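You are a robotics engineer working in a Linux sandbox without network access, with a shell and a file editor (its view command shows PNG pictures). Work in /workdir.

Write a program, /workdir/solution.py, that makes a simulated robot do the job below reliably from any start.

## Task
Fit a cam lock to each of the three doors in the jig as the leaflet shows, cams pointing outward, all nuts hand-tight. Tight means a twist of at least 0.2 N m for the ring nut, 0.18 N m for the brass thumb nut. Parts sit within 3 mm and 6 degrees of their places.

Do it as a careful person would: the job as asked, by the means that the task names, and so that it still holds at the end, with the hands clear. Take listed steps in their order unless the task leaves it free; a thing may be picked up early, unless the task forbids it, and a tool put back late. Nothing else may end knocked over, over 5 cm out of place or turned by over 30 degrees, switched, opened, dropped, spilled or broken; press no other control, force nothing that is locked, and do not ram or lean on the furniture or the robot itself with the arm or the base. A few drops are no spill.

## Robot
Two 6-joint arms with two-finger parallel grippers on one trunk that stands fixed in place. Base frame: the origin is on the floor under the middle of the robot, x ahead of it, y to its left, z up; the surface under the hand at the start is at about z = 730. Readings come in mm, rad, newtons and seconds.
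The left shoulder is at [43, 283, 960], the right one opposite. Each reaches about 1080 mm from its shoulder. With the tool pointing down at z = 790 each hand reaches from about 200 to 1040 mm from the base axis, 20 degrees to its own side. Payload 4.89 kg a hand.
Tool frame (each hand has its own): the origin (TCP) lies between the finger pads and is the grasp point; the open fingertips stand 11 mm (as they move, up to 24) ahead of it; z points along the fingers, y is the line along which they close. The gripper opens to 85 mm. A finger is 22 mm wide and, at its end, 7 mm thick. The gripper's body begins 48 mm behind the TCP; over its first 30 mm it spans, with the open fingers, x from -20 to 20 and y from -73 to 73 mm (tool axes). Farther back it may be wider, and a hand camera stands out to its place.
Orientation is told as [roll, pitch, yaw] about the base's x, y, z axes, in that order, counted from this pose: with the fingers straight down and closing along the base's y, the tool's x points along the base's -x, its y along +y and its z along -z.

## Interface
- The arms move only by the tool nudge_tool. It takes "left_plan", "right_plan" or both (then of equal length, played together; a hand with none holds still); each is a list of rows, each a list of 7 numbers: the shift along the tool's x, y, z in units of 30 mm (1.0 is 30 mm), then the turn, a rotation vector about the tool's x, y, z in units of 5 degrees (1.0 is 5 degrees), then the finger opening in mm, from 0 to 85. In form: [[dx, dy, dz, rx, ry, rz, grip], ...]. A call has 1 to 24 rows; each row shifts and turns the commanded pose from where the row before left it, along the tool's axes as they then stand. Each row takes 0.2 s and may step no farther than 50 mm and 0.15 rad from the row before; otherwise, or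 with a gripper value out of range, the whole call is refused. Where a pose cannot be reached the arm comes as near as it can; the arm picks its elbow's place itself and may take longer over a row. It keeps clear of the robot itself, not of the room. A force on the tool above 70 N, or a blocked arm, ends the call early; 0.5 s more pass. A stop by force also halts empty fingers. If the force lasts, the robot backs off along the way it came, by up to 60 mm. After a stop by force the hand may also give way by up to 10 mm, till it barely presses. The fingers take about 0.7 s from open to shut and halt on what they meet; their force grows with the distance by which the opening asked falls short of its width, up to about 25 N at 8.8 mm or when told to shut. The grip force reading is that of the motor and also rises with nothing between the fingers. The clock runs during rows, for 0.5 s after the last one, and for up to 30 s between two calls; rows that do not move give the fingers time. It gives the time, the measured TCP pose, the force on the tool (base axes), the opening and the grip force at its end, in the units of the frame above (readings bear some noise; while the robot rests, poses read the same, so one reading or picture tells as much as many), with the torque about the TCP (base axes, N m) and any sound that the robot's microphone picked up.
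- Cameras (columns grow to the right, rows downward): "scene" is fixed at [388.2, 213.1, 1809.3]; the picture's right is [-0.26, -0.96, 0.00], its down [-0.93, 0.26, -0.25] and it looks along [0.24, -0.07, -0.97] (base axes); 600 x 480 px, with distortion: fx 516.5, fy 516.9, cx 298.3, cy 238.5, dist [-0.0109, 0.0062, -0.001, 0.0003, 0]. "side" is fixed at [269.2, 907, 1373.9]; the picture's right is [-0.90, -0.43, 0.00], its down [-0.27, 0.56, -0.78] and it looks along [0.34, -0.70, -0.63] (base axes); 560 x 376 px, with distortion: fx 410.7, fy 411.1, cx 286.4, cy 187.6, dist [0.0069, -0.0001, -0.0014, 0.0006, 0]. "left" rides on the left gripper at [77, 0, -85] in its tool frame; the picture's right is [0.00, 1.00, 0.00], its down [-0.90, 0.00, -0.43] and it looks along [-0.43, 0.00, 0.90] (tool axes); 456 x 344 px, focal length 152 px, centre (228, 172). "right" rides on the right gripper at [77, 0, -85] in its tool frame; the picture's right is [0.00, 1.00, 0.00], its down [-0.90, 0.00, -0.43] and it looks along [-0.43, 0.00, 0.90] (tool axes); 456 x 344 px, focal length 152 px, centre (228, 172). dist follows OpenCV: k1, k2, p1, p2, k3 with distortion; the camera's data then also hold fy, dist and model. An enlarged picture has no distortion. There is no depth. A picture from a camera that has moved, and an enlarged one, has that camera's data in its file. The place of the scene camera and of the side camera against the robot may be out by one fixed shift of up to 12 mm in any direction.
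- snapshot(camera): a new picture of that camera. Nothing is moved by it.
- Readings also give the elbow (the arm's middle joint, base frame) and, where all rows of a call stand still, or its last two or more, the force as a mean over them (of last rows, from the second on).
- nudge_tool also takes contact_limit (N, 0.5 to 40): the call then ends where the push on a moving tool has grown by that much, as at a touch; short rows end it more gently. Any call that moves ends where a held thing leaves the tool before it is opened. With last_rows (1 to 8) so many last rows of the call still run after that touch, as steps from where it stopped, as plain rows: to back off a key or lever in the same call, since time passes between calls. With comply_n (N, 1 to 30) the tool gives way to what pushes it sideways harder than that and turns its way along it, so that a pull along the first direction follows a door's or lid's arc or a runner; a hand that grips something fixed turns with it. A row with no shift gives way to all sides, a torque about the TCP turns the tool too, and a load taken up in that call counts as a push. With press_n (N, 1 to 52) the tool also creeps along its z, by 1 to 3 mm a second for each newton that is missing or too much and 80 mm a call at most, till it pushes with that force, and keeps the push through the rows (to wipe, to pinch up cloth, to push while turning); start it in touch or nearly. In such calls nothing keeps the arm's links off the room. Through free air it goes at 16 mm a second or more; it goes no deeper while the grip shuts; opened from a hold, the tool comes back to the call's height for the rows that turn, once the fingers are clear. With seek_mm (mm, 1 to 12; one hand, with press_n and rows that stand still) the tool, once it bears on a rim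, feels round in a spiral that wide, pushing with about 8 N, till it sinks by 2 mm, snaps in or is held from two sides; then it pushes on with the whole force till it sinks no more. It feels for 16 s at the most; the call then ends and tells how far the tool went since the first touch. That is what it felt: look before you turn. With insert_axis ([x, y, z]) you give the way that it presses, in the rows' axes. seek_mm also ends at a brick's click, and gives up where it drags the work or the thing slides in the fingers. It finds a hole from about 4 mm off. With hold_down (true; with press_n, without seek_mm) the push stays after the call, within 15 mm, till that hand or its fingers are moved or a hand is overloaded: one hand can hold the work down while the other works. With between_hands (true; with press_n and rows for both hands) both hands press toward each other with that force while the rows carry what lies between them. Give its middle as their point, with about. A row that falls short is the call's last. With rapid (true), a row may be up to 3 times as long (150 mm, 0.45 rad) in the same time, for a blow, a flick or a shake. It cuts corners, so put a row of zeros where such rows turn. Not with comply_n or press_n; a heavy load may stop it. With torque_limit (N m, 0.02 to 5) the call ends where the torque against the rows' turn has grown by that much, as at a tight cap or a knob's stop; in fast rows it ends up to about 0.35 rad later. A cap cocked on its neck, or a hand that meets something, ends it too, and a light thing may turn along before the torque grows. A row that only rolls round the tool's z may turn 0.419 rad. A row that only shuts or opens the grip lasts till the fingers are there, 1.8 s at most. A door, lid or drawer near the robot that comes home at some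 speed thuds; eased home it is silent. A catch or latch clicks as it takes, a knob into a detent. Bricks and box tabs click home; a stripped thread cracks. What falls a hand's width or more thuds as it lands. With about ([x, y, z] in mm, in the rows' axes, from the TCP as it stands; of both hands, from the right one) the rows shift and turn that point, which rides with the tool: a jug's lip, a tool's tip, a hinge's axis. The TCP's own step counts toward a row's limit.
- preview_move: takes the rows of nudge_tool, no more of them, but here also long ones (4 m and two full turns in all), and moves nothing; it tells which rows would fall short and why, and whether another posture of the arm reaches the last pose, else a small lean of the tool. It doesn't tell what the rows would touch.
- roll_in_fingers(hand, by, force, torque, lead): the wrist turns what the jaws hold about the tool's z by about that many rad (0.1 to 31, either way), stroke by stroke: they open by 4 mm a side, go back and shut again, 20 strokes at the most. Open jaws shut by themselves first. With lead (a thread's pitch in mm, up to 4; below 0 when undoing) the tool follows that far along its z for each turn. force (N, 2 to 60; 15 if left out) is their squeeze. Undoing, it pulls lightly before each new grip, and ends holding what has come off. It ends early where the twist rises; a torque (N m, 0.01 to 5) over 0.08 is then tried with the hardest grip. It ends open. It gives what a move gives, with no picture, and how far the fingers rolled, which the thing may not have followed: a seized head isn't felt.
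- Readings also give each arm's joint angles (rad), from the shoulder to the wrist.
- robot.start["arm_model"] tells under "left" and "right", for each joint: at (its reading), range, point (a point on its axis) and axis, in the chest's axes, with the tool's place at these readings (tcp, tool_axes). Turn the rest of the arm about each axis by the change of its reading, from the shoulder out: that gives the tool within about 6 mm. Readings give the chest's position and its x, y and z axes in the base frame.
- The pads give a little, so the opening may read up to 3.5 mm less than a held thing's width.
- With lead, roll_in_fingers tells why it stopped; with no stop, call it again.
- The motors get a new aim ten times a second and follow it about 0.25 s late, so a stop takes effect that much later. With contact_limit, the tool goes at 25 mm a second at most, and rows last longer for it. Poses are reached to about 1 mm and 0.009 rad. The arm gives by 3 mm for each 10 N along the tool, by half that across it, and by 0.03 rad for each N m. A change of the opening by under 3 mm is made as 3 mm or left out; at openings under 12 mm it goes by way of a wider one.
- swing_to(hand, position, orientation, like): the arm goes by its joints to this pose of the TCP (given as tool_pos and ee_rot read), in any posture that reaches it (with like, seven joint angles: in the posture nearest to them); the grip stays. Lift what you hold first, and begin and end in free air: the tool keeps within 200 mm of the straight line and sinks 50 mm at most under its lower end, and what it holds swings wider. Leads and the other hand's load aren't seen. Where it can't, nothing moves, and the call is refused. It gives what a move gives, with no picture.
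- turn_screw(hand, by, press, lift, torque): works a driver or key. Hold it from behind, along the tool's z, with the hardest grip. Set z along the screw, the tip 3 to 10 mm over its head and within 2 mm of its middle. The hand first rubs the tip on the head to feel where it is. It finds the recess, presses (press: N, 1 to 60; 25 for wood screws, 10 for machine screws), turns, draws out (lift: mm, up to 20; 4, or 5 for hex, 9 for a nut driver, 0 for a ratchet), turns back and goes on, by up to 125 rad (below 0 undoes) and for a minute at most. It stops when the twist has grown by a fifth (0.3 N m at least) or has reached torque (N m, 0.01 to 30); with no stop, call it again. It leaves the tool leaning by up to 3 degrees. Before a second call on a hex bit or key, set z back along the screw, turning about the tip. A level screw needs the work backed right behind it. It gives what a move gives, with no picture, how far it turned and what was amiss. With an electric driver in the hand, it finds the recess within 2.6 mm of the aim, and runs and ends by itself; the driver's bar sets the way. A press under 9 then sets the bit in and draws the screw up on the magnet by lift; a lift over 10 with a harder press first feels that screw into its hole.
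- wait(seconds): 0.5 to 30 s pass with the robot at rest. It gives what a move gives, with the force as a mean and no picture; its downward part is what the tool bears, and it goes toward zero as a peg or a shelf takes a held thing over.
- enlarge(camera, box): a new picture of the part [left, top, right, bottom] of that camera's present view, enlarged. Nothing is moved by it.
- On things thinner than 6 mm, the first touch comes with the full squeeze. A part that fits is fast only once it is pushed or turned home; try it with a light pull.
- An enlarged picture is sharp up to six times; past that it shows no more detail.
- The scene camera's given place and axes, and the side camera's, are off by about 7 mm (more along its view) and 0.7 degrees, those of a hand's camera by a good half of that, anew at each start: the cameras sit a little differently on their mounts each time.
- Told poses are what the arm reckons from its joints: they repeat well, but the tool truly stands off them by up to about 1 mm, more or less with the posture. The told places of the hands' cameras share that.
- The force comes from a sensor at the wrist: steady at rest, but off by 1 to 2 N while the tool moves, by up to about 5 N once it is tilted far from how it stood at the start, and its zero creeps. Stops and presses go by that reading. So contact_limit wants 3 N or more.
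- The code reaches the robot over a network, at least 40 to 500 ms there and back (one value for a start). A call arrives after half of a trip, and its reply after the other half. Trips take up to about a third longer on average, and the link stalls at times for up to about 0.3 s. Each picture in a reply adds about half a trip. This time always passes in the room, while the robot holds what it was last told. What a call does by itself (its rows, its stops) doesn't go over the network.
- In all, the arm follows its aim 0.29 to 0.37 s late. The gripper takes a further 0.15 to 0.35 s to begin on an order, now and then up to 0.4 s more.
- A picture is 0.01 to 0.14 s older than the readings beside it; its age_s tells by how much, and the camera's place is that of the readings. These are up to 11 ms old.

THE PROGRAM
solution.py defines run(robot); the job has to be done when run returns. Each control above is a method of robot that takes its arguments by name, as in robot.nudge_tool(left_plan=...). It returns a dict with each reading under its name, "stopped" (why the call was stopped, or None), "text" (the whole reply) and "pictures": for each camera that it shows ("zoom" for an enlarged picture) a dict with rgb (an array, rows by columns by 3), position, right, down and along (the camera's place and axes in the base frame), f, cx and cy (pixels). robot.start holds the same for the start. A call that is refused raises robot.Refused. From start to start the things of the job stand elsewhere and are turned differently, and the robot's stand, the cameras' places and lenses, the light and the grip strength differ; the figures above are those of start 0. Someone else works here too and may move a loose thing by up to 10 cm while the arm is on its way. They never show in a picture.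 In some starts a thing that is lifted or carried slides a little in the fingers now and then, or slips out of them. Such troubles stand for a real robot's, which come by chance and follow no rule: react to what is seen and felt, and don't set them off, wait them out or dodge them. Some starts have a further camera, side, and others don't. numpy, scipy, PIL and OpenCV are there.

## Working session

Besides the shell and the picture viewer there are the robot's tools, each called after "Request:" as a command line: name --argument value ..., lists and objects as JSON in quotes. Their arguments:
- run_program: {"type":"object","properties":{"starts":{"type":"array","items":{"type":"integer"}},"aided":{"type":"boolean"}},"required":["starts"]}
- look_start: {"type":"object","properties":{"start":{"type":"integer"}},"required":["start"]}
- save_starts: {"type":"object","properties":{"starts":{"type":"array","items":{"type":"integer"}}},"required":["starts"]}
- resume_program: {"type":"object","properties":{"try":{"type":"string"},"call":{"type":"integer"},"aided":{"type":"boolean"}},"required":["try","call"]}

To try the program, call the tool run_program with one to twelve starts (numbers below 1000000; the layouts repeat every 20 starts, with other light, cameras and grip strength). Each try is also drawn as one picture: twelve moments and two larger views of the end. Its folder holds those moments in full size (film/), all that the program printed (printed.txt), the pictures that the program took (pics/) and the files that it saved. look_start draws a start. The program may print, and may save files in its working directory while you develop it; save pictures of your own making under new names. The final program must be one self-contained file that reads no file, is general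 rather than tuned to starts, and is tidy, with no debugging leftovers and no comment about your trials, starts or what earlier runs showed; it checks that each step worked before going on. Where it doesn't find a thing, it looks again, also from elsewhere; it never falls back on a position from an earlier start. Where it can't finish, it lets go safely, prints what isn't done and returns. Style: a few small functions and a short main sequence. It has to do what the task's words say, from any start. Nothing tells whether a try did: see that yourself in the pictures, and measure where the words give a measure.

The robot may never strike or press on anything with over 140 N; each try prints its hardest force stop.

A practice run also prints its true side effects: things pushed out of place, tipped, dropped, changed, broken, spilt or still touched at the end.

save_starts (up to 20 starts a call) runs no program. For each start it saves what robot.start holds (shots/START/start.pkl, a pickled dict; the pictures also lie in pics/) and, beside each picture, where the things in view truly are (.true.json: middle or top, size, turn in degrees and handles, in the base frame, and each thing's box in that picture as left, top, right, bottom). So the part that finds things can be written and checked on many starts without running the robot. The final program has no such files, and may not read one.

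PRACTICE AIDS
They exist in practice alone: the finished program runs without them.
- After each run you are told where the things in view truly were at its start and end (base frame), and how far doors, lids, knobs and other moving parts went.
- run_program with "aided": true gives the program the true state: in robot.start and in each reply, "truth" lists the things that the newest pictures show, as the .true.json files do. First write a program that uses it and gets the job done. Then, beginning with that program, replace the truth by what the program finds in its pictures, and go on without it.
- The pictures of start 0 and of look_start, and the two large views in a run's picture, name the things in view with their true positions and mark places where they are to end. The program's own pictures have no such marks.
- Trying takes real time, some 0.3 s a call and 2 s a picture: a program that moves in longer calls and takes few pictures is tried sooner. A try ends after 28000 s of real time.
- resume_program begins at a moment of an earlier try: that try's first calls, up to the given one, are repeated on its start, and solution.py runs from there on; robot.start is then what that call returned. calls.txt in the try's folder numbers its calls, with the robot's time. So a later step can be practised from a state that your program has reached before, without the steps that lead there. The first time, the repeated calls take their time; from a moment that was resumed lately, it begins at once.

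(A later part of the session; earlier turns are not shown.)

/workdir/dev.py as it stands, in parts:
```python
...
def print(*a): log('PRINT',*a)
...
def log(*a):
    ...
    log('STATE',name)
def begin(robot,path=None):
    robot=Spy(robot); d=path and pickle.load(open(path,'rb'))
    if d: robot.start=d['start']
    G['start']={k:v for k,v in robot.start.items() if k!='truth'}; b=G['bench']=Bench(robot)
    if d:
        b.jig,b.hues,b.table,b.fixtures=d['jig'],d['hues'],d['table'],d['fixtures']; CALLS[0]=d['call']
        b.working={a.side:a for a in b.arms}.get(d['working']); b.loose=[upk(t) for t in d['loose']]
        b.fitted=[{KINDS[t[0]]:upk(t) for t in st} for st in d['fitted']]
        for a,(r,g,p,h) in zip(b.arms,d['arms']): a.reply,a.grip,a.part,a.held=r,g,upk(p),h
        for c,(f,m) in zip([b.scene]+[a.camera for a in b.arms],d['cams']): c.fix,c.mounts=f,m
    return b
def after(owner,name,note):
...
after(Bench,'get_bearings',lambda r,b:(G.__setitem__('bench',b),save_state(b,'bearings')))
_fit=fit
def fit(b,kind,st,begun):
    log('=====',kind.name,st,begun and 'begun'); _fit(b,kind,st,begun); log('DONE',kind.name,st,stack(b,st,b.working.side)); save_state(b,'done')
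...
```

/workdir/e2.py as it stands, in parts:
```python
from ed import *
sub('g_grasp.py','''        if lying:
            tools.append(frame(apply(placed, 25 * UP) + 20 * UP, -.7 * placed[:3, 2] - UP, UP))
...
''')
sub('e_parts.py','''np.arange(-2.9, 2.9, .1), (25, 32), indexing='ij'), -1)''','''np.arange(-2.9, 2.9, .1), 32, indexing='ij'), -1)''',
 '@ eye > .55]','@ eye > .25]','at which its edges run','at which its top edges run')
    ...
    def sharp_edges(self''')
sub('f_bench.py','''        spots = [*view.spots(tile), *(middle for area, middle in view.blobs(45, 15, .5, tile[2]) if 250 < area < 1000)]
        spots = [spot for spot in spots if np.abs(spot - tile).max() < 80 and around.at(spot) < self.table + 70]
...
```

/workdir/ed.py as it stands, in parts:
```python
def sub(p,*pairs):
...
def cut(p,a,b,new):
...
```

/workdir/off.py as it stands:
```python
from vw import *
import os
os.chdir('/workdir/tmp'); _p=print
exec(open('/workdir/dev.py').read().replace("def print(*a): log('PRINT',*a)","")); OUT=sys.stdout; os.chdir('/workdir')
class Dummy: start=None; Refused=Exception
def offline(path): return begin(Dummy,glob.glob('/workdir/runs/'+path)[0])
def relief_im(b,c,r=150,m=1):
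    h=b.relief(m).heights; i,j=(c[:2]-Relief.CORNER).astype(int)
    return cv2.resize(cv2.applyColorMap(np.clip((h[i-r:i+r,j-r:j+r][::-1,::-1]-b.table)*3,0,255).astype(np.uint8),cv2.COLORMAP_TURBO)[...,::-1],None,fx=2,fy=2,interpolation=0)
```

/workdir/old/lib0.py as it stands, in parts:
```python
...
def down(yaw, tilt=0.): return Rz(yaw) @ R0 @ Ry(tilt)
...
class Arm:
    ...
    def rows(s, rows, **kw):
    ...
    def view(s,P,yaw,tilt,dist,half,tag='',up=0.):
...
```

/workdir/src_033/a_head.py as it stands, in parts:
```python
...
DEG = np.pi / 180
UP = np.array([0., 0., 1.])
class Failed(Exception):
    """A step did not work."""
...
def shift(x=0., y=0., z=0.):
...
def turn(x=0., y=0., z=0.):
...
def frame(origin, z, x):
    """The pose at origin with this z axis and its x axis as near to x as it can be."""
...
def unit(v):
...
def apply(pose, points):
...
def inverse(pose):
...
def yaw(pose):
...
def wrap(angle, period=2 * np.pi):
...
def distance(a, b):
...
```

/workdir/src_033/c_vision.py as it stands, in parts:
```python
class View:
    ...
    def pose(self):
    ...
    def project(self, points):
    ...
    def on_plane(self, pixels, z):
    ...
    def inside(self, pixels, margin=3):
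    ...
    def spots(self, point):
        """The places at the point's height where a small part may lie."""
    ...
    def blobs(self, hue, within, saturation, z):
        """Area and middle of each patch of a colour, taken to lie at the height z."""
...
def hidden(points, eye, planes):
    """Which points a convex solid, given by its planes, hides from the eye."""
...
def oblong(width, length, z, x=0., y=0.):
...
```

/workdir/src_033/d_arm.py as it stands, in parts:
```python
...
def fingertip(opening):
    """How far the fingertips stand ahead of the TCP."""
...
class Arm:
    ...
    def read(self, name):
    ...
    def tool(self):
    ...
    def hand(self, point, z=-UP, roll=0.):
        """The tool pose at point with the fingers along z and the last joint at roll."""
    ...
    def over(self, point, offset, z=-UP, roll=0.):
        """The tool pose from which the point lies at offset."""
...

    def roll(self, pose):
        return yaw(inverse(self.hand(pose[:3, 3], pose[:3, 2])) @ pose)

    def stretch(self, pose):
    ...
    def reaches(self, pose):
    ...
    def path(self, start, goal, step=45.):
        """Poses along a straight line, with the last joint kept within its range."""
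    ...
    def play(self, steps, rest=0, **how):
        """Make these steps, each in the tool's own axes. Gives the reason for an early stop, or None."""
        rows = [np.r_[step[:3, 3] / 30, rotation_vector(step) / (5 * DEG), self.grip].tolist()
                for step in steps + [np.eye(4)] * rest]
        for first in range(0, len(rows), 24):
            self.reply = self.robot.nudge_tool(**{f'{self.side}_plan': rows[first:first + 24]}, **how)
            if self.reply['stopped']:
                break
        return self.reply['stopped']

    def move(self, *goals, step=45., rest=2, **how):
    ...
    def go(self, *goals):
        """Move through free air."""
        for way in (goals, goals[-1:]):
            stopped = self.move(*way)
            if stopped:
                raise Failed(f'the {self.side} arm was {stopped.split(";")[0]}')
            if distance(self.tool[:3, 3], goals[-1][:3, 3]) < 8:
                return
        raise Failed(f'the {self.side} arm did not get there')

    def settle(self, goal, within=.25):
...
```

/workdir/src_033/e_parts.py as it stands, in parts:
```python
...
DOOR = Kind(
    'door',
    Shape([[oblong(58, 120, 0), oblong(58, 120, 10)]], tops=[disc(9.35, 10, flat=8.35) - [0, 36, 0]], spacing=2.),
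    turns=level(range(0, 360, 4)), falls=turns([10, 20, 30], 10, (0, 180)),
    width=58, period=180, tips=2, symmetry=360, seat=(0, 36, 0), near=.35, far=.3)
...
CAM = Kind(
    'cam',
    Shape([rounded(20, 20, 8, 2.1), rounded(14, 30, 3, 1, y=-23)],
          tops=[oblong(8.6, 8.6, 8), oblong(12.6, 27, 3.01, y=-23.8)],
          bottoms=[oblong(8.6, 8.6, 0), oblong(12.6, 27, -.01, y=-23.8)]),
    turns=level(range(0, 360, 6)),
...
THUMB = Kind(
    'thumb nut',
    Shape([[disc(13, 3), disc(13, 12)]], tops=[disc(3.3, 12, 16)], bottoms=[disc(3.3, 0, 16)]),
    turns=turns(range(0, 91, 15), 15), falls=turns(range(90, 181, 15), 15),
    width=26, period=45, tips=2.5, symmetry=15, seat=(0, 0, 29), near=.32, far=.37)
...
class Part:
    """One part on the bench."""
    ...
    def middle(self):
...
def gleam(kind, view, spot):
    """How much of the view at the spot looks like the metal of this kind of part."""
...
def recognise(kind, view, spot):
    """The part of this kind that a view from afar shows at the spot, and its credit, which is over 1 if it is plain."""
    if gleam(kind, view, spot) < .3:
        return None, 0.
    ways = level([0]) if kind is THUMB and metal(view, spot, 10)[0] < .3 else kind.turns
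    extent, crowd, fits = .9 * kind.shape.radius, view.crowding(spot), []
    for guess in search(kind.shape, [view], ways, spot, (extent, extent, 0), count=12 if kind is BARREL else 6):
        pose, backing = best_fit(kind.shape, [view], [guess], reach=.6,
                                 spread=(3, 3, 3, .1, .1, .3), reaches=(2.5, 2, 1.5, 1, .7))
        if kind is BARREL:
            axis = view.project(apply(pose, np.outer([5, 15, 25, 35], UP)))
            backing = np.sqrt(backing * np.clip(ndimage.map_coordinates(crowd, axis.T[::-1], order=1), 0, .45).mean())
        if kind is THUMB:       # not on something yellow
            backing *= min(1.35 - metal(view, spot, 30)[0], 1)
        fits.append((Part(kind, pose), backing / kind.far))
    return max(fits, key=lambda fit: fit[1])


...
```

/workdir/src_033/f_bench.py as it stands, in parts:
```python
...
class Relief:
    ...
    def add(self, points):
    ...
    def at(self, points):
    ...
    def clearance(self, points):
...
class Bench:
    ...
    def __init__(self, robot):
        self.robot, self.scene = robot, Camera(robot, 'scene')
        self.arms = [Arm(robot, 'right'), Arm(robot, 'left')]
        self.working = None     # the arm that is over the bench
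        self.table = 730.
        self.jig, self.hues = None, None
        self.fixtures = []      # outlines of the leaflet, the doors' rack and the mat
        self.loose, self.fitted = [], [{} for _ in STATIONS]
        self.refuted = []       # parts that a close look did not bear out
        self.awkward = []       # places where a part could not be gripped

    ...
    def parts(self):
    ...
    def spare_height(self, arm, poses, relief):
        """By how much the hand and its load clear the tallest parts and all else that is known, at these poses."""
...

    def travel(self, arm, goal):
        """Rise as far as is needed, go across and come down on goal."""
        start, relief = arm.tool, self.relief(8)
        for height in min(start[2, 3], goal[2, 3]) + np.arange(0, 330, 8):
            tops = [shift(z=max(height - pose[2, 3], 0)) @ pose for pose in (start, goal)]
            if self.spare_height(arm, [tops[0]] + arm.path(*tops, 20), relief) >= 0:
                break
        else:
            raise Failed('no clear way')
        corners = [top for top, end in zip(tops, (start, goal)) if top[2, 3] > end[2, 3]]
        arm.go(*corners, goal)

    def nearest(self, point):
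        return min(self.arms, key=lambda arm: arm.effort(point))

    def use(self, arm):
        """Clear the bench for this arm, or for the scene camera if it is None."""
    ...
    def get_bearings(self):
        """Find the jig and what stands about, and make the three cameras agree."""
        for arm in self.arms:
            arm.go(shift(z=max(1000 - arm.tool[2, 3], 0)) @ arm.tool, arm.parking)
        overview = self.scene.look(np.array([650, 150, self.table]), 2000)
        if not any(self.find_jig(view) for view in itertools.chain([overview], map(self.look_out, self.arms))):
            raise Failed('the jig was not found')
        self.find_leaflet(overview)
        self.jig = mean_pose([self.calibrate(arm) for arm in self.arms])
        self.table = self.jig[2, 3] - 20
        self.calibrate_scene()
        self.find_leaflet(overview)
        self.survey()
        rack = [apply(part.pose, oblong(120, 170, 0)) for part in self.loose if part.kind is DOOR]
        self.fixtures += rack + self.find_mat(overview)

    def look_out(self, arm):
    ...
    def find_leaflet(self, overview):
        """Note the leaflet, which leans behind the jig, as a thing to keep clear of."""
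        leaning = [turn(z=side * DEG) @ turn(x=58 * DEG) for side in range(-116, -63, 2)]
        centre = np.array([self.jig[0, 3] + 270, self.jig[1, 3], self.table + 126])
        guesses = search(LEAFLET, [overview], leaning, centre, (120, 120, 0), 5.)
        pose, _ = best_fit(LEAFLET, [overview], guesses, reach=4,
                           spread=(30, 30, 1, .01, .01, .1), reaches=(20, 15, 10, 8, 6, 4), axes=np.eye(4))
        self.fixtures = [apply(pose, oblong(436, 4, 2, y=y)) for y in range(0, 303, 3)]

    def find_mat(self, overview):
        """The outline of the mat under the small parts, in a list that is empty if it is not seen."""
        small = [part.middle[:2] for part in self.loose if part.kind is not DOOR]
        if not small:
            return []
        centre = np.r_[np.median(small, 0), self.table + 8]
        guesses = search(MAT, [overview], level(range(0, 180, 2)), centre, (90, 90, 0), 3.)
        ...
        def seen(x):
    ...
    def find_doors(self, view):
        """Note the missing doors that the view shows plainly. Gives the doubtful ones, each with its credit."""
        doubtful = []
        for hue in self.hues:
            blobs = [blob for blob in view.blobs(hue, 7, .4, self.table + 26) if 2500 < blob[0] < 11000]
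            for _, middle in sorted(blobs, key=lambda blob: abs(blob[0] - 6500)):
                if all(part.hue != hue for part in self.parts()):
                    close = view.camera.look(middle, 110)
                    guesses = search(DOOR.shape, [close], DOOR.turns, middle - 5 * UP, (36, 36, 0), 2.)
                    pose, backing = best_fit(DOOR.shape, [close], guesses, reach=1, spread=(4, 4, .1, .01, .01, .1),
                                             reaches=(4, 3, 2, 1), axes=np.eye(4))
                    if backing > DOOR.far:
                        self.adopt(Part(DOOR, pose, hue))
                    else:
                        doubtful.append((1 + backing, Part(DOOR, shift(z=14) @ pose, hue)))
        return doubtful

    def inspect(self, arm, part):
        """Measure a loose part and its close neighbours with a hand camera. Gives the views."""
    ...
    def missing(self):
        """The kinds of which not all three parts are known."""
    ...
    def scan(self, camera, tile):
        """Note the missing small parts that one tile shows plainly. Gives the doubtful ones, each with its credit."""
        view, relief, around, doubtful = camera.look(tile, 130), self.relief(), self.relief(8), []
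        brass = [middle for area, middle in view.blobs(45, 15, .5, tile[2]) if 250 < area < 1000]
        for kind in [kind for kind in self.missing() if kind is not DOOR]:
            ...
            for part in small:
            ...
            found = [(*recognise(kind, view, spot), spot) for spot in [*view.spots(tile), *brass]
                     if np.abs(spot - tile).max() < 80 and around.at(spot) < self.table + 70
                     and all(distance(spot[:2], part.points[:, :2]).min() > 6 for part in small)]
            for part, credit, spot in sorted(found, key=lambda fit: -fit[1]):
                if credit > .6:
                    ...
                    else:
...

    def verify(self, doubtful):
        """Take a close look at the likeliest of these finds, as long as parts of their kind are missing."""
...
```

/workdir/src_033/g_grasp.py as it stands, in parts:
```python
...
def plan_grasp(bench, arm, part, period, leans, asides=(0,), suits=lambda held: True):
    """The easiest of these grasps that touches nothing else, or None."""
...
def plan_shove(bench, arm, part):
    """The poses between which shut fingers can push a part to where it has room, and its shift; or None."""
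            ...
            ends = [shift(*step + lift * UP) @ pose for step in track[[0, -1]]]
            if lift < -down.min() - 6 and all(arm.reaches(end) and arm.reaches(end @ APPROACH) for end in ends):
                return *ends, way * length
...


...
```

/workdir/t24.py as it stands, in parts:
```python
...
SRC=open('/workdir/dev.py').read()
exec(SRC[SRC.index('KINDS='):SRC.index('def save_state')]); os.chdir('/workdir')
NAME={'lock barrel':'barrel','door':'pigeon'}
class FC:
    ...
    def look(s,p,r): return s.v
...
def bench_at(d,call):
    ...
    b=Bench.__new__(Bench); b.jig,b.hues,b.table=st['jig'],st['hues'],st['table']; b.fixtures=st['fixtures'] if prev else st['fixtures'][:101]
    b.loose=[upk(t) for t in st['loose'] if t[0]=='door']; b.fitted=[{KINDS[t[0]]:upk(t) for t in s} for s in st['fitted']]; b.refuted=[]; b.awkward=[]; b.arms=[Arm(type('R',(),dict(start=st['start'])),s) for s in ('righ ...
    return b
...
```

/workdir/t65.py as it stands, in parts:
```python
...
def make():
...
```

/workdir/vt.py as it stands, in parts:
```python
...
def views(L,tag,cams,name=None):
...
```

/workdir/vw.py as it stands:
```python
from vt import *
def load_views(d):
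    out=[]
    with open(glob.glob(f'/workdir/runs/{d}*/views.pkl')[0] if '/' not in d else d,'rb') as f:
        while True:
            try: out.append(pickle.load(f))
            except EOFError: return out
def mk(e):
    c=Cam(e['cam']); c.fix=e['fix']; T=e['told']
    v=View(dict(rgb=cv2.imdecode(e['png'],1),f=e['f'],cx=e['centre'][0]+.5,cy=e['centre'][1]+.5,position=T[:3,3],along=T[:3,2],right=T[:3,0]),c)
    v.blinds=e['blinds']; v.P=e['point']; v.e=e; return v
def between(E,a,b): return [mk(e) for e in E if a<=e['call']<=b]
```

View /workdir/tmp/m.png

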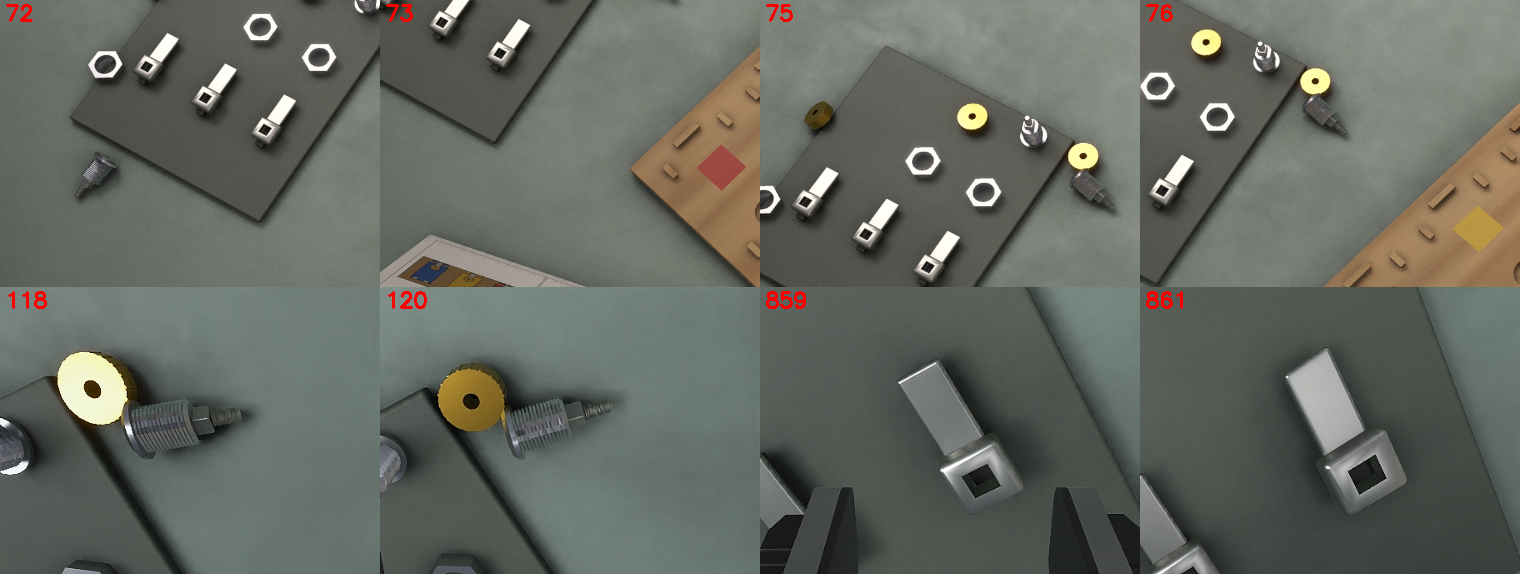

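```bash
cd /workdir && grep -h "out of reach" runs/02[239]*/out.txt runs/03[01]*/out.txt | wc -l; grep "out of reach" runs/02[239]*/out.txt runs/03[01]*/out.txt | sed 's/runs.//; s/.out.txt//; s/approached as far as the arm can//; s/(1 is at the shoulder)//' | cut -c1-200 | head -50; python3 - <<'E'
from off import *
b=offline('031_start140/state_1*.pkl'); a=b.arms[1]
print(a.stretch(a.hand([937.1,575.9,962.6])), a.shoulder)
E
```

```text
50
022_start103:174 310   > nudge_tool {} ['left hand out of reach, : row 18 (row 18: the arm would meet the other arm; short by 1.0 mm and 0.105 rad)']
022_start103:175 310   > nudge_tool {} ['left hand out of reach, : row 1 (row 1: the arm would meet the other arm; short by 1.0 mm and 0.14 rad)']
022_start103:175 310 PRINT Trying again: the left arm did not get there: out of reach.
022_start103:176 312   > nudge_tool {} ['left hand out of reach, : row 1 (row 1: the arm would meet the other arm; short by 3.0 mm and 0.14 rad)']
022_start103:176 312 PRINT Trying again: the left arm did not get there: out of reach.
022_start103:177 314   > nudge_tool {} ['left hand out of reach, : row 1 (row 1: the arm would meet the other arm; short by 3.0 mm and 0.14 rad)']
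022_start103:177 314 PRINT Trying again: the left arm did not get there: out of reach.
022_start103:178 316   > nudge_tool {} ['left hand out of reach, : row 1 (row 1: the arm would meet the other arm; short by 3.0 mm and 0.14 rad)']
022_start103:178 316 PRINT Trying again: the left arm did not get there: out of reach.
022_start103:179 318   > nudge_tool {} ['left hand out of reach, : row 1 (row 1: the arm would meet the other arm; short by 3.0 mm and 0.14 rad)']
022_start103:179 318 PRINT Trying again: the left arm did not get there: out of reach.
022_start103:180 320   > nudge_tool {} ['left hand out of reach, : row 1 (row 1: the arm would meet the other arm; short by 3.0 mm and 0.14 rad)']
022_start103:180 320 PRINT Trying again: the left arm did not get there: out of reach.
022_start103:181 322   > nudge_tool {} ['left hand out of reach, : row 1 (row 1: the arm would meet the other arm; short by 3.0 mm and 0.14 rad)']
022_start103:181 322 PRINT Trying again: the left arm did not get there: out of reach.
022_start103:182 324   > nudge_tool {} ['left hand out of reach, : row 1 (row 1: the arm would meet the other arm; short by 3.0 mm and 0.14 rad)']
022_start103:182 324 PRINT Trying again: the left arm did not get there: out of reach.
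022_start103:183 326   > nudge_tool {} ['left hand out of reach, : row 1 (row 1: the arm would meet the other arm; short by 3.0 mm and 0.14 rad)']
022_start109:1036 1710 PRINT Trying again: the right arm did not get there: out of reach.
023_start115:729 1246   > nudge_tool {} ['left hand out of reach, : row 3 (row 3: joint 3 at its end ; short by 34.0 mm and 0.035 rad)']
023_start115:734 1255   > nudge_tool {} ['left hand out of reach, : row 4 (row 4: joint 3 at its end ; short by 39.0 mm and 0.0 rad)']
023_start115:753 1287   > nudge_tool {} ['right hand out of reach, : row 7 (row 7: joint 3 at its end ; short by 5.0 mm and 0.0 rad)']
023_start115:758 1295   > nudge_tool {} ['right hand out of reach, : row 2 (row 2: joint 3 at its end ; short by 11.0 mm and 0.0 rad)']
023_start116:889 1204   > nudge_tool {} ['left hand out of reach, : row 2 (row 2: joint 3 at its end ; short by 8.0 mm and 0.0 rad)']
029_start136:97 185   > nudge_tool {} ['left hand out of reach, : row 16 (row 16: joint 3 at its end ; short by 2.0 mm and 0.122 rad)']
029_start136:98 186   > nudge_tool {} ['left hand out of reach, : row 2 (row 2: joint 3 at its end ; short by 12.0 mm and 0.122 rad)']
029_start136:100 189   > nudge_tool {} ['left hand out of reach, : row 1 (row 1: joint 3 at its end ; short by 31.0 mm and 0.0 rad)']
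029_start136:101 190   > nudge_tool {} ['left hand out of reach, : row 1 (row 1: joint 3 at its end ; short by 28.0 mm and 0.0 rad)']
029_start136:103 193   > nudge_tool {} ['left hand out of reach, : row 1 (row 1: joint 3 at its end ; short by 31.0 mm and 0.0 rad)']
029_start136:104 194   > nudge_tool {} ['left hand out of reach, : row 1 (row 1: joint 3 at its end ; short by 29.0 mm and 0.0 rad)']
029_start136:106 196   > nudge_tool {} ['left hand out of reach, : row 1 (row 1: joint 3 at its end ; short by 31.0 mm and 0.0 rad)']
029_start136:107 197   > nudge_tool {} ['left hand out of reach, : row 1 (row 1: joint 3 at its end ; short by 28.0 mm and 0.0 rad)']
029_start136:109 200   > nudge_tool {} ['left hand out of reach, : row 1 (row 1: joint 3 at its end ; short by 31.0 mm and 0.0 rad)']
029_start136:110 201   > nudge_tool {} ['left hand out of reach, : row 1 (row 1: joint 3 at its end ; short by 28.0 mm and 0.0 rad)']
029_start136:112 204   > nudge_tool {} ['left hand out of reach, : row 1 (row 1: joint 3 at its end ; short by 31.0 mm and 0.0 rad)']
029_start136:113 205   > nudge_tool {} ['left hand out of reach, : row 1 (row 1: joint 3 at its end ; short by 28.0 mm and 0.0 rad)']
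029_start136:115 208   > nudge_tool {} ['left hand out of reach, : row 1 (row 1: joint 3 at its end ; short by 31.0 mm and 0.0 rad)']
029_start136:116 209   > nudge_tool {} ['left hand out of reach, : row 1 (row 1: joint 3 at its end ; short by 27.0 mm and 0.0 rad)']
029_start136:118 211   > nudge_tool {} ['left hand out of reach, : row 1 (row 1: joint 3 at its end ; short by 31.0 mm and 0.0 rad)']
029_start136:119 212   > nudge_tool {} ['left hand out of reach, : row 1 (row 1: joint 3 at its end ; short by 28.0 mm and 0.017 rad)']
029_start136:121 214   > nudge_tool {} ['left hand out of reach, : row 1 (row 1: joint 3 at its end ; short by 31.0 mm and 0.0 rad)']
029_start136:122 215   > nudge_tool {} ['left hand out of reach, : row 1 (row 1: joint 3 at its end ; short by 29.0 mm and 0.017 rad)']
029_start136:124 218   > nudge_tool {} ['left hand out of reach, : row 1 (row 1: joint 3 at its end ; short by 31.0 mm and 0.0 rad)']
029_start136:125 219   > nudge_tool {} ['left hand out of reach, : row 1 (row 1: joint 3 at its end ; short by 29.0 mm and 0.0 rad)']
029_start136:127 221   > nudge_tool {} ['left hand out of reach, : row 1 (row 1: joint 3 at its end ; short by 31.0 mm and 0.0 rad)']
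029_start136:128 222   > nudge_tool {} ['left hand out of reach, : row 1 (row 1: joint 3 at its end ; short by 28.0 mm and 0.017 rad)']
029_start136:130 224   > nudge_tool {} ['left hand out of reach, : row 1 (row 1: joint 3 at its end ; short by 31.0 mm and 0.0 rad)']
029_start136:131 226   > nudge_tool {} ['left hand out of reach, : row 1 (row 1: joint 3 at its end ; short by 28.0 mm and 0.0 rad)']
029_start136:133 228   > nudge_tool {} ['left hand out of reach, : row 1 (row 1: joint 3 at its end ; short by 31.0 mm and 0.0 rad)']
029_start136:134 229   > nudge_tool {} ['left hand out of reach, : row 1 (row 1: joint 3 at its end ; short by 28.0 mm and 0.0 rad)']
818.1383732232081 [ 60.1 420.  960. ]
```

```bash
cd /workdir && cat > t67.py <<'E'
from t24 import *
out=[]
for d in sorted(glob.glob('runs/02[239]_*')+glob.glob('runs/03[01]_*'))[int(sys.argv[1])::2]:
    E=load_views(d+'/views.pkl'); seen=set()
    for e in E:
        if e['by']!='scan': continue
        v=None
        for t in e['truth'] or []:
            c=np.array(t['centre'],float); key=(e['cam']=='scene',tuple(t['centre']))
            if np.abs(c-e['point'])[:2].max()<75 and 'thumb' in t['name'] and c[2]<775 and key not in seen:
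                seen.add(key); v=v or mk(e)
                if not v.inside(v.project(c)): continue
                c=v.on_plane(v.project(c),e['point'][2])
                S=[*v.spots(e['point']),*[m for a,m in v.blobs(45,15,.5,e['point'][2]) if 250<a<1000]]
                g=max([gleam(THUMB,v,s) for s in S if distance(s,c)<12],default=0); out.append(g)
                if g<.65: print(d[5:],e['call'],e['cam'],t['centre'],t['tilt'],round(g,2),flush=True)
    del E
print(len(out),np.percentile(out,[0,1,5,25,50]).round(2))
E
(OMP_NUM_THREADS=1 python3 t67.py 0 > tmp/o0.txt 2>&1 & OMP_NUM_THREADS=1 python3 t67.py 1 > tmp/o1.txt 2>&1; wait); cat tmp/o0.txt tmp/o1.txt | cut -c1-160; cat ed.py
```

```text
121 [0.78 0.8  0.94 0.97 1.  ]
104 [0.67 0.7  0.92 0.97 0.99]
def sub(p,*pairs):
    p=p if '/' in p or p.startswith(('dev','x')) else 'src/'+p; s=open(p).read()
    for a,b in zip(pairs[::2],pairs[1::2]):
        assert s.count(a)==1,(p,s.count(a),a); s=s.replace(a,b)
    open(p,'w').write(s)
def cut(p,a,b,new):
    p=p if '/' in p else 'src/'+p; s=open(p).read(); i=s.index(a); j=s.index(b,i) if b else len(s)
    open(p,'w').write(s[:i]+new+s[j:])
```

```bash
cd /workdir && python3 - <<'E'
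from ed import *
sub('d_arm.py',
'''        for first in range(0, len(rows), 24):
            self.reply = self.robot.nudge_tool(**{f'{self.side}_plan': rows[first:first + 24]}, **how)
            if self.reply['stopped']:
                break
''','''        for first in range(0, len(rows), 24):
            aim = functools.reduce(np.matmul, steps[first:first + 24], self.tool)
            self.reply = self.robot.nudge_tool(**{f'{self.side}_plan': rows[first:first + 24]}, **how)
            if self.reply['stopped'] or distance(self.tool[:3, 3], aim[:3, 3]) > 20:
                break
''',
'''        for way in (goals, goals[-1:]):
            stopped = self.move(*way)
            if stopped:
                raise Failed(f'the {self.side} arm was {stopped.split(";")[0]}')
            if distance(self.tool[:3, 3], goals[-1][:3, 3]) < 8:
                return
        raise Failed(f'the {self.side} arm did not get there')
''','''        stopped = self.move(*goals)
        if not stopped and 8 < distance(self.tool[:3, 3], goals[-1][:3, 3]) < 20:
            stopped = self.move(goals[-1])
        if stopped:
            raise Failed(f'the {self.side} arm was {stopped.split(";")[0]}')
        if distance(self.tool[:3, 3], goals[-1][:3, 3]) > 8:
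            raise Failed(f'the {self.side} arm did not get there')
''')
cut('f_bench.py','    def travel(self, arm, goal):','    def nearest(self, point):',
'''    def route(self, arm, start, goal, relief):
        """The corners of the lowest clear way up, across and down to goal; none if the arm is too short for it."""
        for height in min(start[2, 3], goal[2, 3]) + np.arange(0, 330, 8):
            tops = [shift(z=max(height - pose[2, 3], 0)) @ pose for pose in (start, goal)]
            across = [tops[0]] + arm.path(*tops, 20)
            if max(map(arm.stretch, across)) > max(816, arm.stretch(start)):
                break
            if self.spare_height(arm, across, relief) >= 0:
                return [top for top, end in zip(tops, (start, goal)) if top[2, 3] > end[2, 3]] + [goal]
        return []

    def travel(self, arm, goal):
        """Go to goal over all that stands between, or else round it with the arm drawn in."""
        start, relief = arm.tool, self.relief(8)
        for stops in [start, goal], [start, *(arm.drawn_in(pose, self.table + 220) for pose in (start, goal)), goal]:
            legs = [self.route(arm, *leg, relief) for leg in zip(stops, stops[1:])]
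            if all(legs):
                return arm.go(*itertools.chain(*legs))
        raise Failed('there is no clear way')

''')
sub('d_arm.py','''    def roll(self, pose):
''','''    def drawn_in(self, pose, height):
        """An easy tool pose at this height, between the shoulder and pose."""
        outward = unit((pose[:3, 3] - self.shoulder)[:2])
        return self.hand(np.r_[self.shoulder[:2] + 450 * outward, height], roll=self.roll(pose))

    def roll(self, pose):
''')
sub('f_bench.py',
'''        self.fixtures = []      # outlines of the leaflet, the doors' rack and the mat
''','''        self.leaflet = None     # the planes of the room that it takes
        self.fixtures = []      # outlines of the leaflet, the doors' rack, the mat and the cams' rails
''',
'''        self.fixtures += rack + self.find_mat(overview)
''','''        rails = [apply(part.pose, oblong(8, 54, 7, y=-12)) for part in self.loose if part.kind is CAM]
        self.fixtures += rack + rails + self.find_mat(overview)
''',
'''        self.fixtures = [apply(pose, oblong(436, 4, 2, y=y)) for y in range(0, 303, 3)]
''','''        self.fixtures = [apply(pose, oblong(436, 4, 2, y=y)) for y in range(0, 303, 3)]
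        corners = np.vstack(self.fixtures)
        self.leaflet = ConvexHull(np.vstack([corners, corners * [1, 1, 0]])).equations - [0, 0, 0, 12]

    def on_leaflet(self, view, point):
        """Whether the view shows the leaflet, with its drawings of the parts, in place of the point."""
        return hidden(point[None], view.pose[:3, 3], self.leaflet)[0]
''',
'''                if all(part.hue != hue for part in self.parts()):
''','''                if all(part.hue != hue for part in self.parts()) and not self.on_leaflet(view, middle):
''',
'''                     if np.abs(spot - tile).max() < 80 and around.at(spot) < self.table + 70
                     and all(''','''                     if np.abs(spot - tile).max() < 80 and around.at(spot) < self.table + 70
                     and not self.on_leaflet(view, spot)
                     and all(''')
sub('e_parts.py',"if gleam(kind, view, spot) < .3:","if gleam(kind, view, spot) < (.55 if kind is THUMB else .3):")
E
sed -n '/def verify/,$p' src/f_bench.py
```

```text
    def verify(self, doubtful):
        """Take a close look at the likeliest of these finds, as long as parts of their kind are missing."""
        vain = []
        for _, part in sorted(doubtful, key=lambda find: -find[0]):
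            tried = any(other.kind is part.kind and distance(other.middle, part.middle) < 15 for other in vain)
            if len(vain) < 8 and not tried and self.adopt(part):
                try:
                    self.inspect(self.nearest(part.middle), part)
                except Failed:
                    self.loose = [other for other in self.loose if other is not part]
                    vain.append(part)

    def survey(self, known=()):
        """Find the loose parts with the scene camera, and any that are still missing with the hand cameras."""
        self.use(None)
        self.loose = list(known)
        doubtful = self.find_doors(self.scene.look(self.jig[:3, 3], 2000))
        tiles = np.array(list(itertools.product(range(400, 1000, 150), range(-420, 700, 150), [self.table + 15])))
        tiles = sorted(tiles, key=lambda tile: distance(tile[:2], [650, self.jig[1, 3] - 270]))
        for tile in tiles:
            if set(self.missing()) - {DOOR}:
                doubtful += self.scan(self.scene, tile)
        self.verify(doubtful)
        doubtful = []
        for tile in tiles[::-1] if DOOR in self.missing() else tiles:
            arm = self.nearest(tile)
            lookout = arm.over(tile, (0, 0, 160))
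            if self.missing() and arm.reaches(lookout) and self.spare_height(arm, [lookout], self.relief(8)) > 0:
                self.use(arm)
                self.travel(arm, lookout)
                doubtful += self.find_doors(arm.camera.look(tile, 300)) + self.scan(arm.camera, tile)
        self.verify(doubtful)
```

```bash
cd /workdir && python3 - <<'E'
from ed import *
cut('f_bench.py','    def survey(self, known=()):',None,
'''    def sweep(self, tiles):
        """Look over the tiles with the hand cameras, as long as a part is missing. Gives the doubtful finds."""
        doubtful = []
        for tile in tiles:
            arm = self.nearest(tile)
            lookout = arm.over(tile, (0, 0, 160))
            if self.missing() and arm.reaches(lookout) and self.spare_height(arm, [lookout], self.relief(8)) > 0:
                self.use(arm)
                self.travel(arm, lookout)
                doubtful += self.find_doors(arm.camera.look(tile, 300)) + self.scan(arm.camera, tile)
        return doubtful

    def survey(self, known=()):
        """Find the loose parts with the scene camera, and any that are still missing with the hand cameras."""
        self.use(None)
        self.loose = list(known)
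        doubtful = self.find_doors(self.scene.look(self.jig[:3, 3], 2000))
        tiles = np.array(list(itertools.product(range(400, 1000, 150), range(-420, 700, 150), [self.table + 15])))
        tiles = sorted(tiles, key=lambda tile: distance(tile[:2], [650, self.jig[1, 3] - 270]))
        for tile in tiles:
            if set(self.missing()) - {DOOR}:
                doubtful += self.scan(self.scene, tile)
        self.verify(doubtful)
        self.verify(self.sweep(tiles[::-1] if DOOR in self.missing() else tiles))
        for part in [part for part in self.loose if part.kind is not DOOR]:
            if self.missing() and part in self.loose:       # a missing part may have been taken for this one
                with contextlib.suppress(Failed):
                    self.inspect(self.nearest(part.middle), part)
''')
sub('dev.py',"CALLS[0]=d['call']\n","CALLS[0]=d['call']; b.leaflet=hull_of(b.fixtures)\n",
"def begin(robot,path=None):","def hull_of(fx):\n    c=np.vstack(fx[:101]); return ConvexHull(np.vstack([c,c*[1,1,0]])).equations-[0,0,0,12]\ndef begin(robot,path=None):",
"_fit=fit\n","after(Arm,'drawn_in',lambda r,arm,pose,h:None)\nafter(Bench,'route',lambda r,b,arm,s,g,rel:r or log('ROUTE none',arm.side,s[:3,3],g[:3,3]))\n_fit=fit\n")
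sub('dev.py',"after(Arm,'drawn_in',lambda r,arm,pose,h:None)\n","")
s=open('t24.py').read().replace("b.refuted=[];","b.leaflet=hull_of(b.fixtures); b.refuted=[];").replace("exec(SRC[SRC.index('KINDS='):SRC.index('def save_state')]);","exec(SRC[SRC.index('KINDS='):SRC.index('def save_state')]); exec(SRC[SRC.index('def hull_of'):SRC.index('def begin')]);"); open('t24.py','w').write(s)
E
OMP_NUM_THREADS=1 python3 t65.py 2>&1 | sed 's/array//g; s/np.float64//g' | cut -c1-420 | grep -v '\[\] \[\]'
```

```text
True [628.01 226.25 749.74] -86.2828425243274 [np.float32(6.014763), np.float32(42.513214), np.float32(222.32991)]
[[785. 463. 741.]
 [798.  27. 743.]
 [800.  27. 746.]
 [788. 463. 744.]] [[ 939.  468.  999.]
 [ 951.   32. 1001.]
 [ 953.   32. 1004.]
 [ 941.  468. 1002.]]
[(([570.08, 546.77, 750.99]), np.float32(6.014763)), (([585.35, 460.05, 750.99]), np.float32(42.513214)), (([554.85, 633.52, 750.98]), np.float32(222.32991))] []
[ 700. -120.  745.] [('ring nut', ([ 728., -112.,  744.]), 6), ('cam', ([647., -80., 743.]), 3), ('cam', ([ 648., -143.,  742.]), 1), ('lock barrel', ([ 643., -198.,  756.]), 67)] [('r', (0.64), ([ 662., -147.])), ('r', (0.62), ([662., -85.]))]
[700.  30. 745.] [('cam', ([647., -18., 743.]), 2), ('lock barrel', ([708., -17., 760.]), 0), ('lock barrel', ([691.,  49., 750.]), 89)] [('t', (1.21), ([725.,  76.])), ('r', (0.67), ([709., -19.])), ('c', (0.68), ([725.,  88.])), ('c', (0.66), ([708.,  69.])), ('c', (0.6), ([691.,  28.])), ('l', (1.09), ([691.,  48.])), ('l', (0.85), ([708.,  -5.])), ('l', (0.66), ([706.,  80.]))]
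[ 550. -120.  745.] [('thumb nut', ([526., -95., 744.]), 10), ('thumb nut', ([ 510., -166.,  745.]), 14), ('ring nut', ([579., -80., 744.]), 6)] []
[550.  30. 745.] [('thumb nut', ([509.,  -7., 745.]), 11), ('ring nut', ([578.,   9., 744.]), 5)] []
```

```bash
cd /workdir && cat > t68.py <<'E'
# routes: would the new travel have refused moves of earlier runs? and the corner that was cut
from off import *
import io
OUT=io.StringIO()
def plan(b,arm,s,g):
    got=[]
    A=type('A',(Arm,),dict(tool=s,go=lambda self,*gs:got.extend(gs))); a=copy.copy(arm); a.__class__=A
    try: b.travel(a,g)
    except Failed: return None
    return got
if sys.argv[1]=='0':
    from t65 import make
    b0,ov=make(); b=offline('031_start140/state_1*.pkl'); b.fixtures,b.jig,b.loose,b.fitted=b0.fixtures,b0.jig,[],[{},{},{}]; a=b.arms[1]; a.part=None
    s=frame(np.array([938,576,848.]),-UP,np.array([.75,-.66,0])); g=frame(np.array([873,111,948.]),-UP,np.array([-.98,.21,0]))
    print([p[:3,3].round() for p in plan(b,a,s,g)])
for d in sorted(glob.glob('runs/03[01]_*'))[int(sys.argv[1])::2]:
    E=[{k:e[k] for k in('call','cam','tool','by')} for e in load_views(d+'/views.pkl')]
    S=sorted((int(f.split('_')[-1][:-4]),f) for f in glob.glob(d+'/state_*.pkl'))
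    if not S: continue
    n=det=bad=0; last={}; cur=None
    for e in E:
        if e['cam']=='scene' or e['by'] not in('close_views','calibrate','survey'): continue
        f=([f for c,f in S if c<=e['call']] or [S[0][1]])[-1]
        if f!=cur: b=begin(Dummy,f); cur=f
        arm=[a for a in b.arms if a.side==e['cam']][0]; arm.part=None
        for s in (last.get(arm.side),arm.parking if n%3==0 else None):
            if s is not None and distance(s[:3,3],e['tool'][:3,3])>1:
                r=plan(b,arm,s,e['tool']); 
                if r is None: bad+=1; print('  BAD',e['call'],e['by'],s[:3,3].round(),e['tool'][:3,3].round(),round(arm.stretch(s)),round(arm.stretch(e['tool'])))
                elif len(r)>3 or any(abs(p[2,3]-b.table-220)<1e-6 for p in r): det+=1
        n+=1; last[arm.side]=e['tool']
    print(d,n,'detours',det,'bad',bad,flush=True)
E
(OMP_NUM_THREADS=1 timeout 560 python3 t68.py 0 > tmp/o0.txt 2>&1 & OMP_NUM_THREADS=1 timeout 560 python3 t68.py 1 > tmp/o1.txt 2>&1; wait); cat tmp/o0.txt tmp/o1.txt | cut -c1-260
```

```text
True [628.01 226.25 749.74] -86.2828425243274 [np.float32(6.014763), np.float32(42.513214), np.float32(222.32991)]
[[785. 463. 741.]
 [798.  27. 743.]
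 [800.  27. 746.]
 [788. 463. 744.]] [[ 939.  468.  999.]
 [ 951.   32. 1001.]
 [ 953.   32. 1004.]
 [ 941.  468. 1002.]]
196 0 ROUTE none left [938. 576. 848.] [873. 111. 948.]
[array([503., 499., 950.]), array([481., 260., 950.]), array([873., 111., 948.])]
runs/030_start137 169 detours 0 bad 0
runs/030_start139 152 detours 0 bad 0
runs/030_start141 379 detours 0 bad 0
runs/030_start143 1102 detours 0 bad 0
runs/030_start146 189 detours 0 bad 0
runs/030_start155 164 detours 0 bad 0
runs/031_start140 157 detours 0 bad 0
runs/031_start143 183 detours 0 bad 0
runs/031_start157 181 detours 0 bad 0
runs/031_start159 172 detours 0 bad 0
runs/031_start164 201 detours 0 bad 0
runs/031_start167 160 detours 0 bad 0
runs/030_start138 169 detours 0 bad 0
runs/030_start140 188 detours 0 bad 0
runs/030_start142 158 detours 0 bad 0
runs/030_start144 149 detours 0 bad 0
155 0 ROUTE none right [ 865.7 -324.8  833.6] [ 950.5 -350.1  833.6]
155 0 ROUTE none right [ 508.52 -384.79  950.14] [ 950.5 -350.1  833.6]
  BAD 161 close_views [ 866. -325.  834.] [ 950. -350.  834.] 709 792
155 0 ROUTE none right [ 950.5 -350.1  833.6] [ 580.9 -309.9  825.4]
155 0 ROUTE none right [ 950.5 -350.1  833.6] [ 508.52 -384.79  950.14]
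  BAD 175 close_views [ 950. -350.  834.] [ 581. -310.  825.] 792 430
runs/030_start149 155 detours 0 bad 2
runs/030_start156 152 detours 0 bad 0
runs/031_start141 160 detours 0 bad 0
runs/031_start156 160 detours 0 bad 0
runs/031_start158 202 detours 0 bad 0
runs/031_start162 176 detours 0 bad 0
runs/031_start165 165 detours 0 bad 0
runs/031_start168 202 detours 0 bad 0
```

```bash
cd /workdir && cat > t69.py <<'E'
from off import *
import io,builtins
OUT=io.StringIO(); log=lambda *a:None
if sys.argv[1]=='0':
    b=offline('030_start149/state_155.pkl'); e=[e for e in load_views('030_start149') if e['call']==161][0]
    print('spare at refused pose',b.spare_height(b.arms[0],[e['tool']],b.relief(8)))
def first(d): return sorted(glob.glob(d+'/state_*.pkl'),key=lambda f:int(f.split('_')[-1][:-4]))[0]
rng=np.random.default_rng(int(sys.argv[1])); tally=collections.Counter()
for d in sorted(glob.glob('runs/031_*'))[int(sys.argv[1])::2]:
    b=begin(Dummy,first(d)); E=load_views(d+'/views.pkl'); T={tuple(t['centre']):t for e in E if e['by']=='scan' and e['call']<100 for t in e['truth'] or [] if 'cam' in t['name']}
    cams=[p for p in b.loose if p.kind is CAM]; rails=[apply(p.pose,oblong(8,54,7,y=-12)) for p in cams]; old=list(b.fixtures)
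    b.loose=list(cams); row=[]
    for p,r in zip(cams,rails):
        t=min(T.values(),key=lambda t:distance(t['centre'][:2],p.middle[:2])); seen=p.middle
        p.pose=shift(*t['centre'])@turn(z=t['yaw']*DEG)@shift(*-CAM.shape.middle); p.pose[2,3]=745-730+b.table
        arm=b.nearest(p.middle); G2=[]
        for fx in (old,old+rails):
            b.fixtures=fx; g=plan_grasp(b,arm,p,180,[0]); G2.append(g and (g.opening,round(apply(g.tool,[0,0,fingertip(20)])[2],1)))
        row.append((apply(inverse(p.pose),r.mean(0)).round(1).tolist(),round(r[:,2].max()-b.table,1),G2[0]==G2[1] or G2))
    print(d,row,flush=True)
    for k in range(5):       # a cam that has dropped beside a rail
        while True:
            c=cams[rng.integers(3)].pose; p=Part(CAM,shift(*c[:2,3]+rng.uniform(-32,32,2),b.table+8)@turn(z=rng.uniform(0,6.3))); b.loose=[p]
            if b.relief(without=p).clearance(p.points)>-.8 and b.relief(6,without=p).clearance(p.points)<-3: break
        arm=b.nearest(p.middle)
        res='grasp' if plan_grasp(b,arm,p,180,[0]) else 'lean' if any(plan_grasp(b,arm,p,180,l,(0,4,7)) for l in (range(-30,67,6),)) else 'shove' if any(plan_shove(b,a,p) for a in b.arms) else 'none'
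        tally[res]+=1
print(tally)
E
(OMP_NUM_THREADS=1 timeout 560 python3 t69.py 0 > tmp/o0.txt 2>&1 & OMP_NUM_THREADS=1 timeout 560 python3 t69.py 1 > tmp/o1.txt 2>&1; wait); cat tmp/o0.txt tmp/o1.txt | sed 's/np.float64//g' | cut -c1-260
```

```text
spare at refused pose -176.7454968349398
62 0 plan right open 32 lean 0 slant 0 roll 12 tip [0.  0.  0.5]
62 0 plan right open 32 lean 0 slant 0 roll 12 tip [0.  0.  0.5]
62 0 plan right open 32 lean 0 slant 0 roll 17 tip [0.  0.  0.5]
62 0 plan right open 32 lean 0 slant 0 roll 17 tip [0.  0.  0.5]
62 0 plan right open 32 lean 0 slant 0 roll 22 tip [0.  0.  0.5]
62 0 plan right open 32 lean 0 slant 0 roll 22 tip [0.  0.  0.5]
runs/031_start140 [([0.5, -11.4, 0.6], (16.3), True), ([-0.2, -11.5, 1.2], (17.7), True), ([-0.4, -11.5, 1.6], (18.4), True)]
62 0 plan left None
62 0 plan left open 32 lean 36 slant 36 roll -33 tip [0.  0.  9.4]
62 0 plan right None
62 0 plan right None
62 0 shove plan right None
62 0 shove plan left None
62 0 plan right open 32 lean 0 slant 0 roll -89 tip [0.  0.  1.5]
62 0 plan right None
62 0 plan right open 32 lean 36 slant 36 roll 56 tip [0.  0.6 8.6]
62 0 plan right open 32 lean 0 slant 0 roll 68 tip [0.  0.  1.5]
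64 0 plan right open 32 lean 0 slant 0 roll 7 tip [0.  0.  0.5]
64 0 plan right open 32 lean 0 slant 0 roll 7 tip [0.  0.  0.5]
64 0 plan right open 32 lean 0 slant 0 roll 17 tip [0.  0.  0.5]
64 0 plan right open 32 lean 0 slant 0 roll 17 tip [0.  0.  0.5]
64 0 plan right open 32 lean 0 slant 0 roll 13 tip [0.  0.  0.5]
64 0 plan right open 32 lean 0 slant 0 roll 13 tip [0.  0.  0.5]
runs/031_start143 [([3.8, -11.4, 0.9], (16.6), True), ([2.3, -11.3, 0.5], (15.9), True), ([2.6, -10.9, 0.7], (16.4), True)]
71 0 plan right open 32 lean 0 slant 0 roll 13 tip [0.  0.  0.5]
71 0 plan right open 32 lean 0 slant 0 roll 13 tip [0.  0.  0.5]
71 0 plan right open 32 lean 0 slant 0 roll 18 tip [0.  0.  0.5]
71 0 plan right open 32 lean 0 slant 0 roll 18 tip [0.  0.  0.5]
71 0 plan right open 32 lean 0 slant 0 roll 8 tip [0.  0.  0.5]
71 0 plan right open 32 lean 0 slant 0 roll 8 tip [0.  0.  0.5]
runs/031_start141 [([0.4, -10.3, 2.3], (20.1), True), ([0.1, -10.3, 3.0], (22.0), True), ([1.0, -10.3, 0.5], (15.9), True)]
71 0 plan right None
71 0 plan right None
71 0 shove plan right None
71 0 shove plan left None
71 0 plan right None
71 0 plan right None
71 0 shove plan right None
71 0 shove plan left None
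71 0 plan right open 32 lean 0 slant 0 roll 67 tip [0.  0.  1.5]
71 0 plan right open 32 lean 0 slant 0 roll -66 tip [0.  0.  1.5]
71 0 plan right open 32 lean 0 slant 0 roll 43 tip [0.  0.  2.5]
64 0 plan right open 32 lean 0 slant 0 roll 19 tip [0.  0.  0.5]
64 0 plan right open 32 lean 0 slant 0 roll 19 tip [0.  0.  0.5]
64 0 plan right open 32 lean 0 slant 0 roll 14 tip [0.  0.  0.5]
64 0 plan right open 32 lean 0 slant 0 roll 14 tip [0.  0.  0.5]
64 0 plan right open 32 lean 0 slant 0 roll 9 tip [0.  0.  0.5]
64 0 plan right open 32 lean 0 slant 0 roll 9 tip [0.  0.  0.5]
runs/031_start156 [([-0.0, -9.0, 1.8], (19.0), True), ([0.4, -8.8, 0.5], (16.1), True), ([0.6, -9.3, 0.9], (16.9), True)]
```

```bash
cd /workdir && python3 - <<'E'
from ed import *
sub('f_bench.py',
'''        rails = [apply(part.pose, oblong(8, 54, 7, y=-12)) for part in self.loose if part.kind is CAM]
''','''        rails = [apply(part.pose, oblong(8, 54, 0, y=-12)) * [1, 1, 0] + (self.table + 15) * UP
                 for part in self.loose if part.kind is CAM]
''')
sub('g_grasp.py','lift < -down.min() - 6','lift < -down.min() - 5')
s=open('t69.py').read()
s=s.replace("rails=[apply(p.pose,oblong(8,54,7,y=-12)) for p in cams]","rails=[apply(p.pose,oblong(8,54,0,y=-12))*[1,1,0]+(b.table+15)*UP for p in cams]")
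s=s.replace("OUT=io.StringIO(); log=lambda *a:None","import off; off.log=lambda *a:None")
s=s.replace("        tally[res]+=1","        tally[res]+=1; print('  ',res,round(time.time()-t0),apply(inverse(c),p.pose[:3,3]).round(),round(wrap(yaw(p.pose)-yaw(c))/DEG),flush=True)").replace("        arm=b.nearest(p.middle)\n        res","        arm=b.nearest(p.middle); t0=time.time()\n        res").replace("    print(d,row,flush=True)","    print(d,[r[2] for r in row],flush=True)")
open('t69.py','w').write(s)
E
(OMP_NUM_THREADS=1 timeout 500 python3 t69.py 0 > tmp/o0.txt 2>&1 & OMP_NUM_THREADS=1 timeout 500 python3 t69.py 1 > tmp/o1.txt 2>&1; wait); cat tmp/o0.txt tmp/o1.txt | sed 's/np.float64//g' | cut -c1-160
```

```text
spare at refused pose -176.7454968349398
runs/031_start140 [True, True, True]
   lean 0 [-28.   3.  -7.] 24
   grasp 0 [-23. -21.  -7.] -75
   lean 0 [17. 18. -7.] 46
   grasp 0 [17. 19. -7.] 109
   lean 0 [19. -6. -7.] 123
runs/031_start143 [True, True, True]
runs/031_start141 [True, True, True]
   shove 1 [ 15. -19.  -7.] 1
   lean 0 [-18.  12.  -7.] 159
   grasp 0 [20. 19. -7.] 119
   grasp 0 [ 32. -14.  -7.] -37
   grasp 0 [30.  6. -7.] -27
runs/031_start156 [True, True, True]
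```

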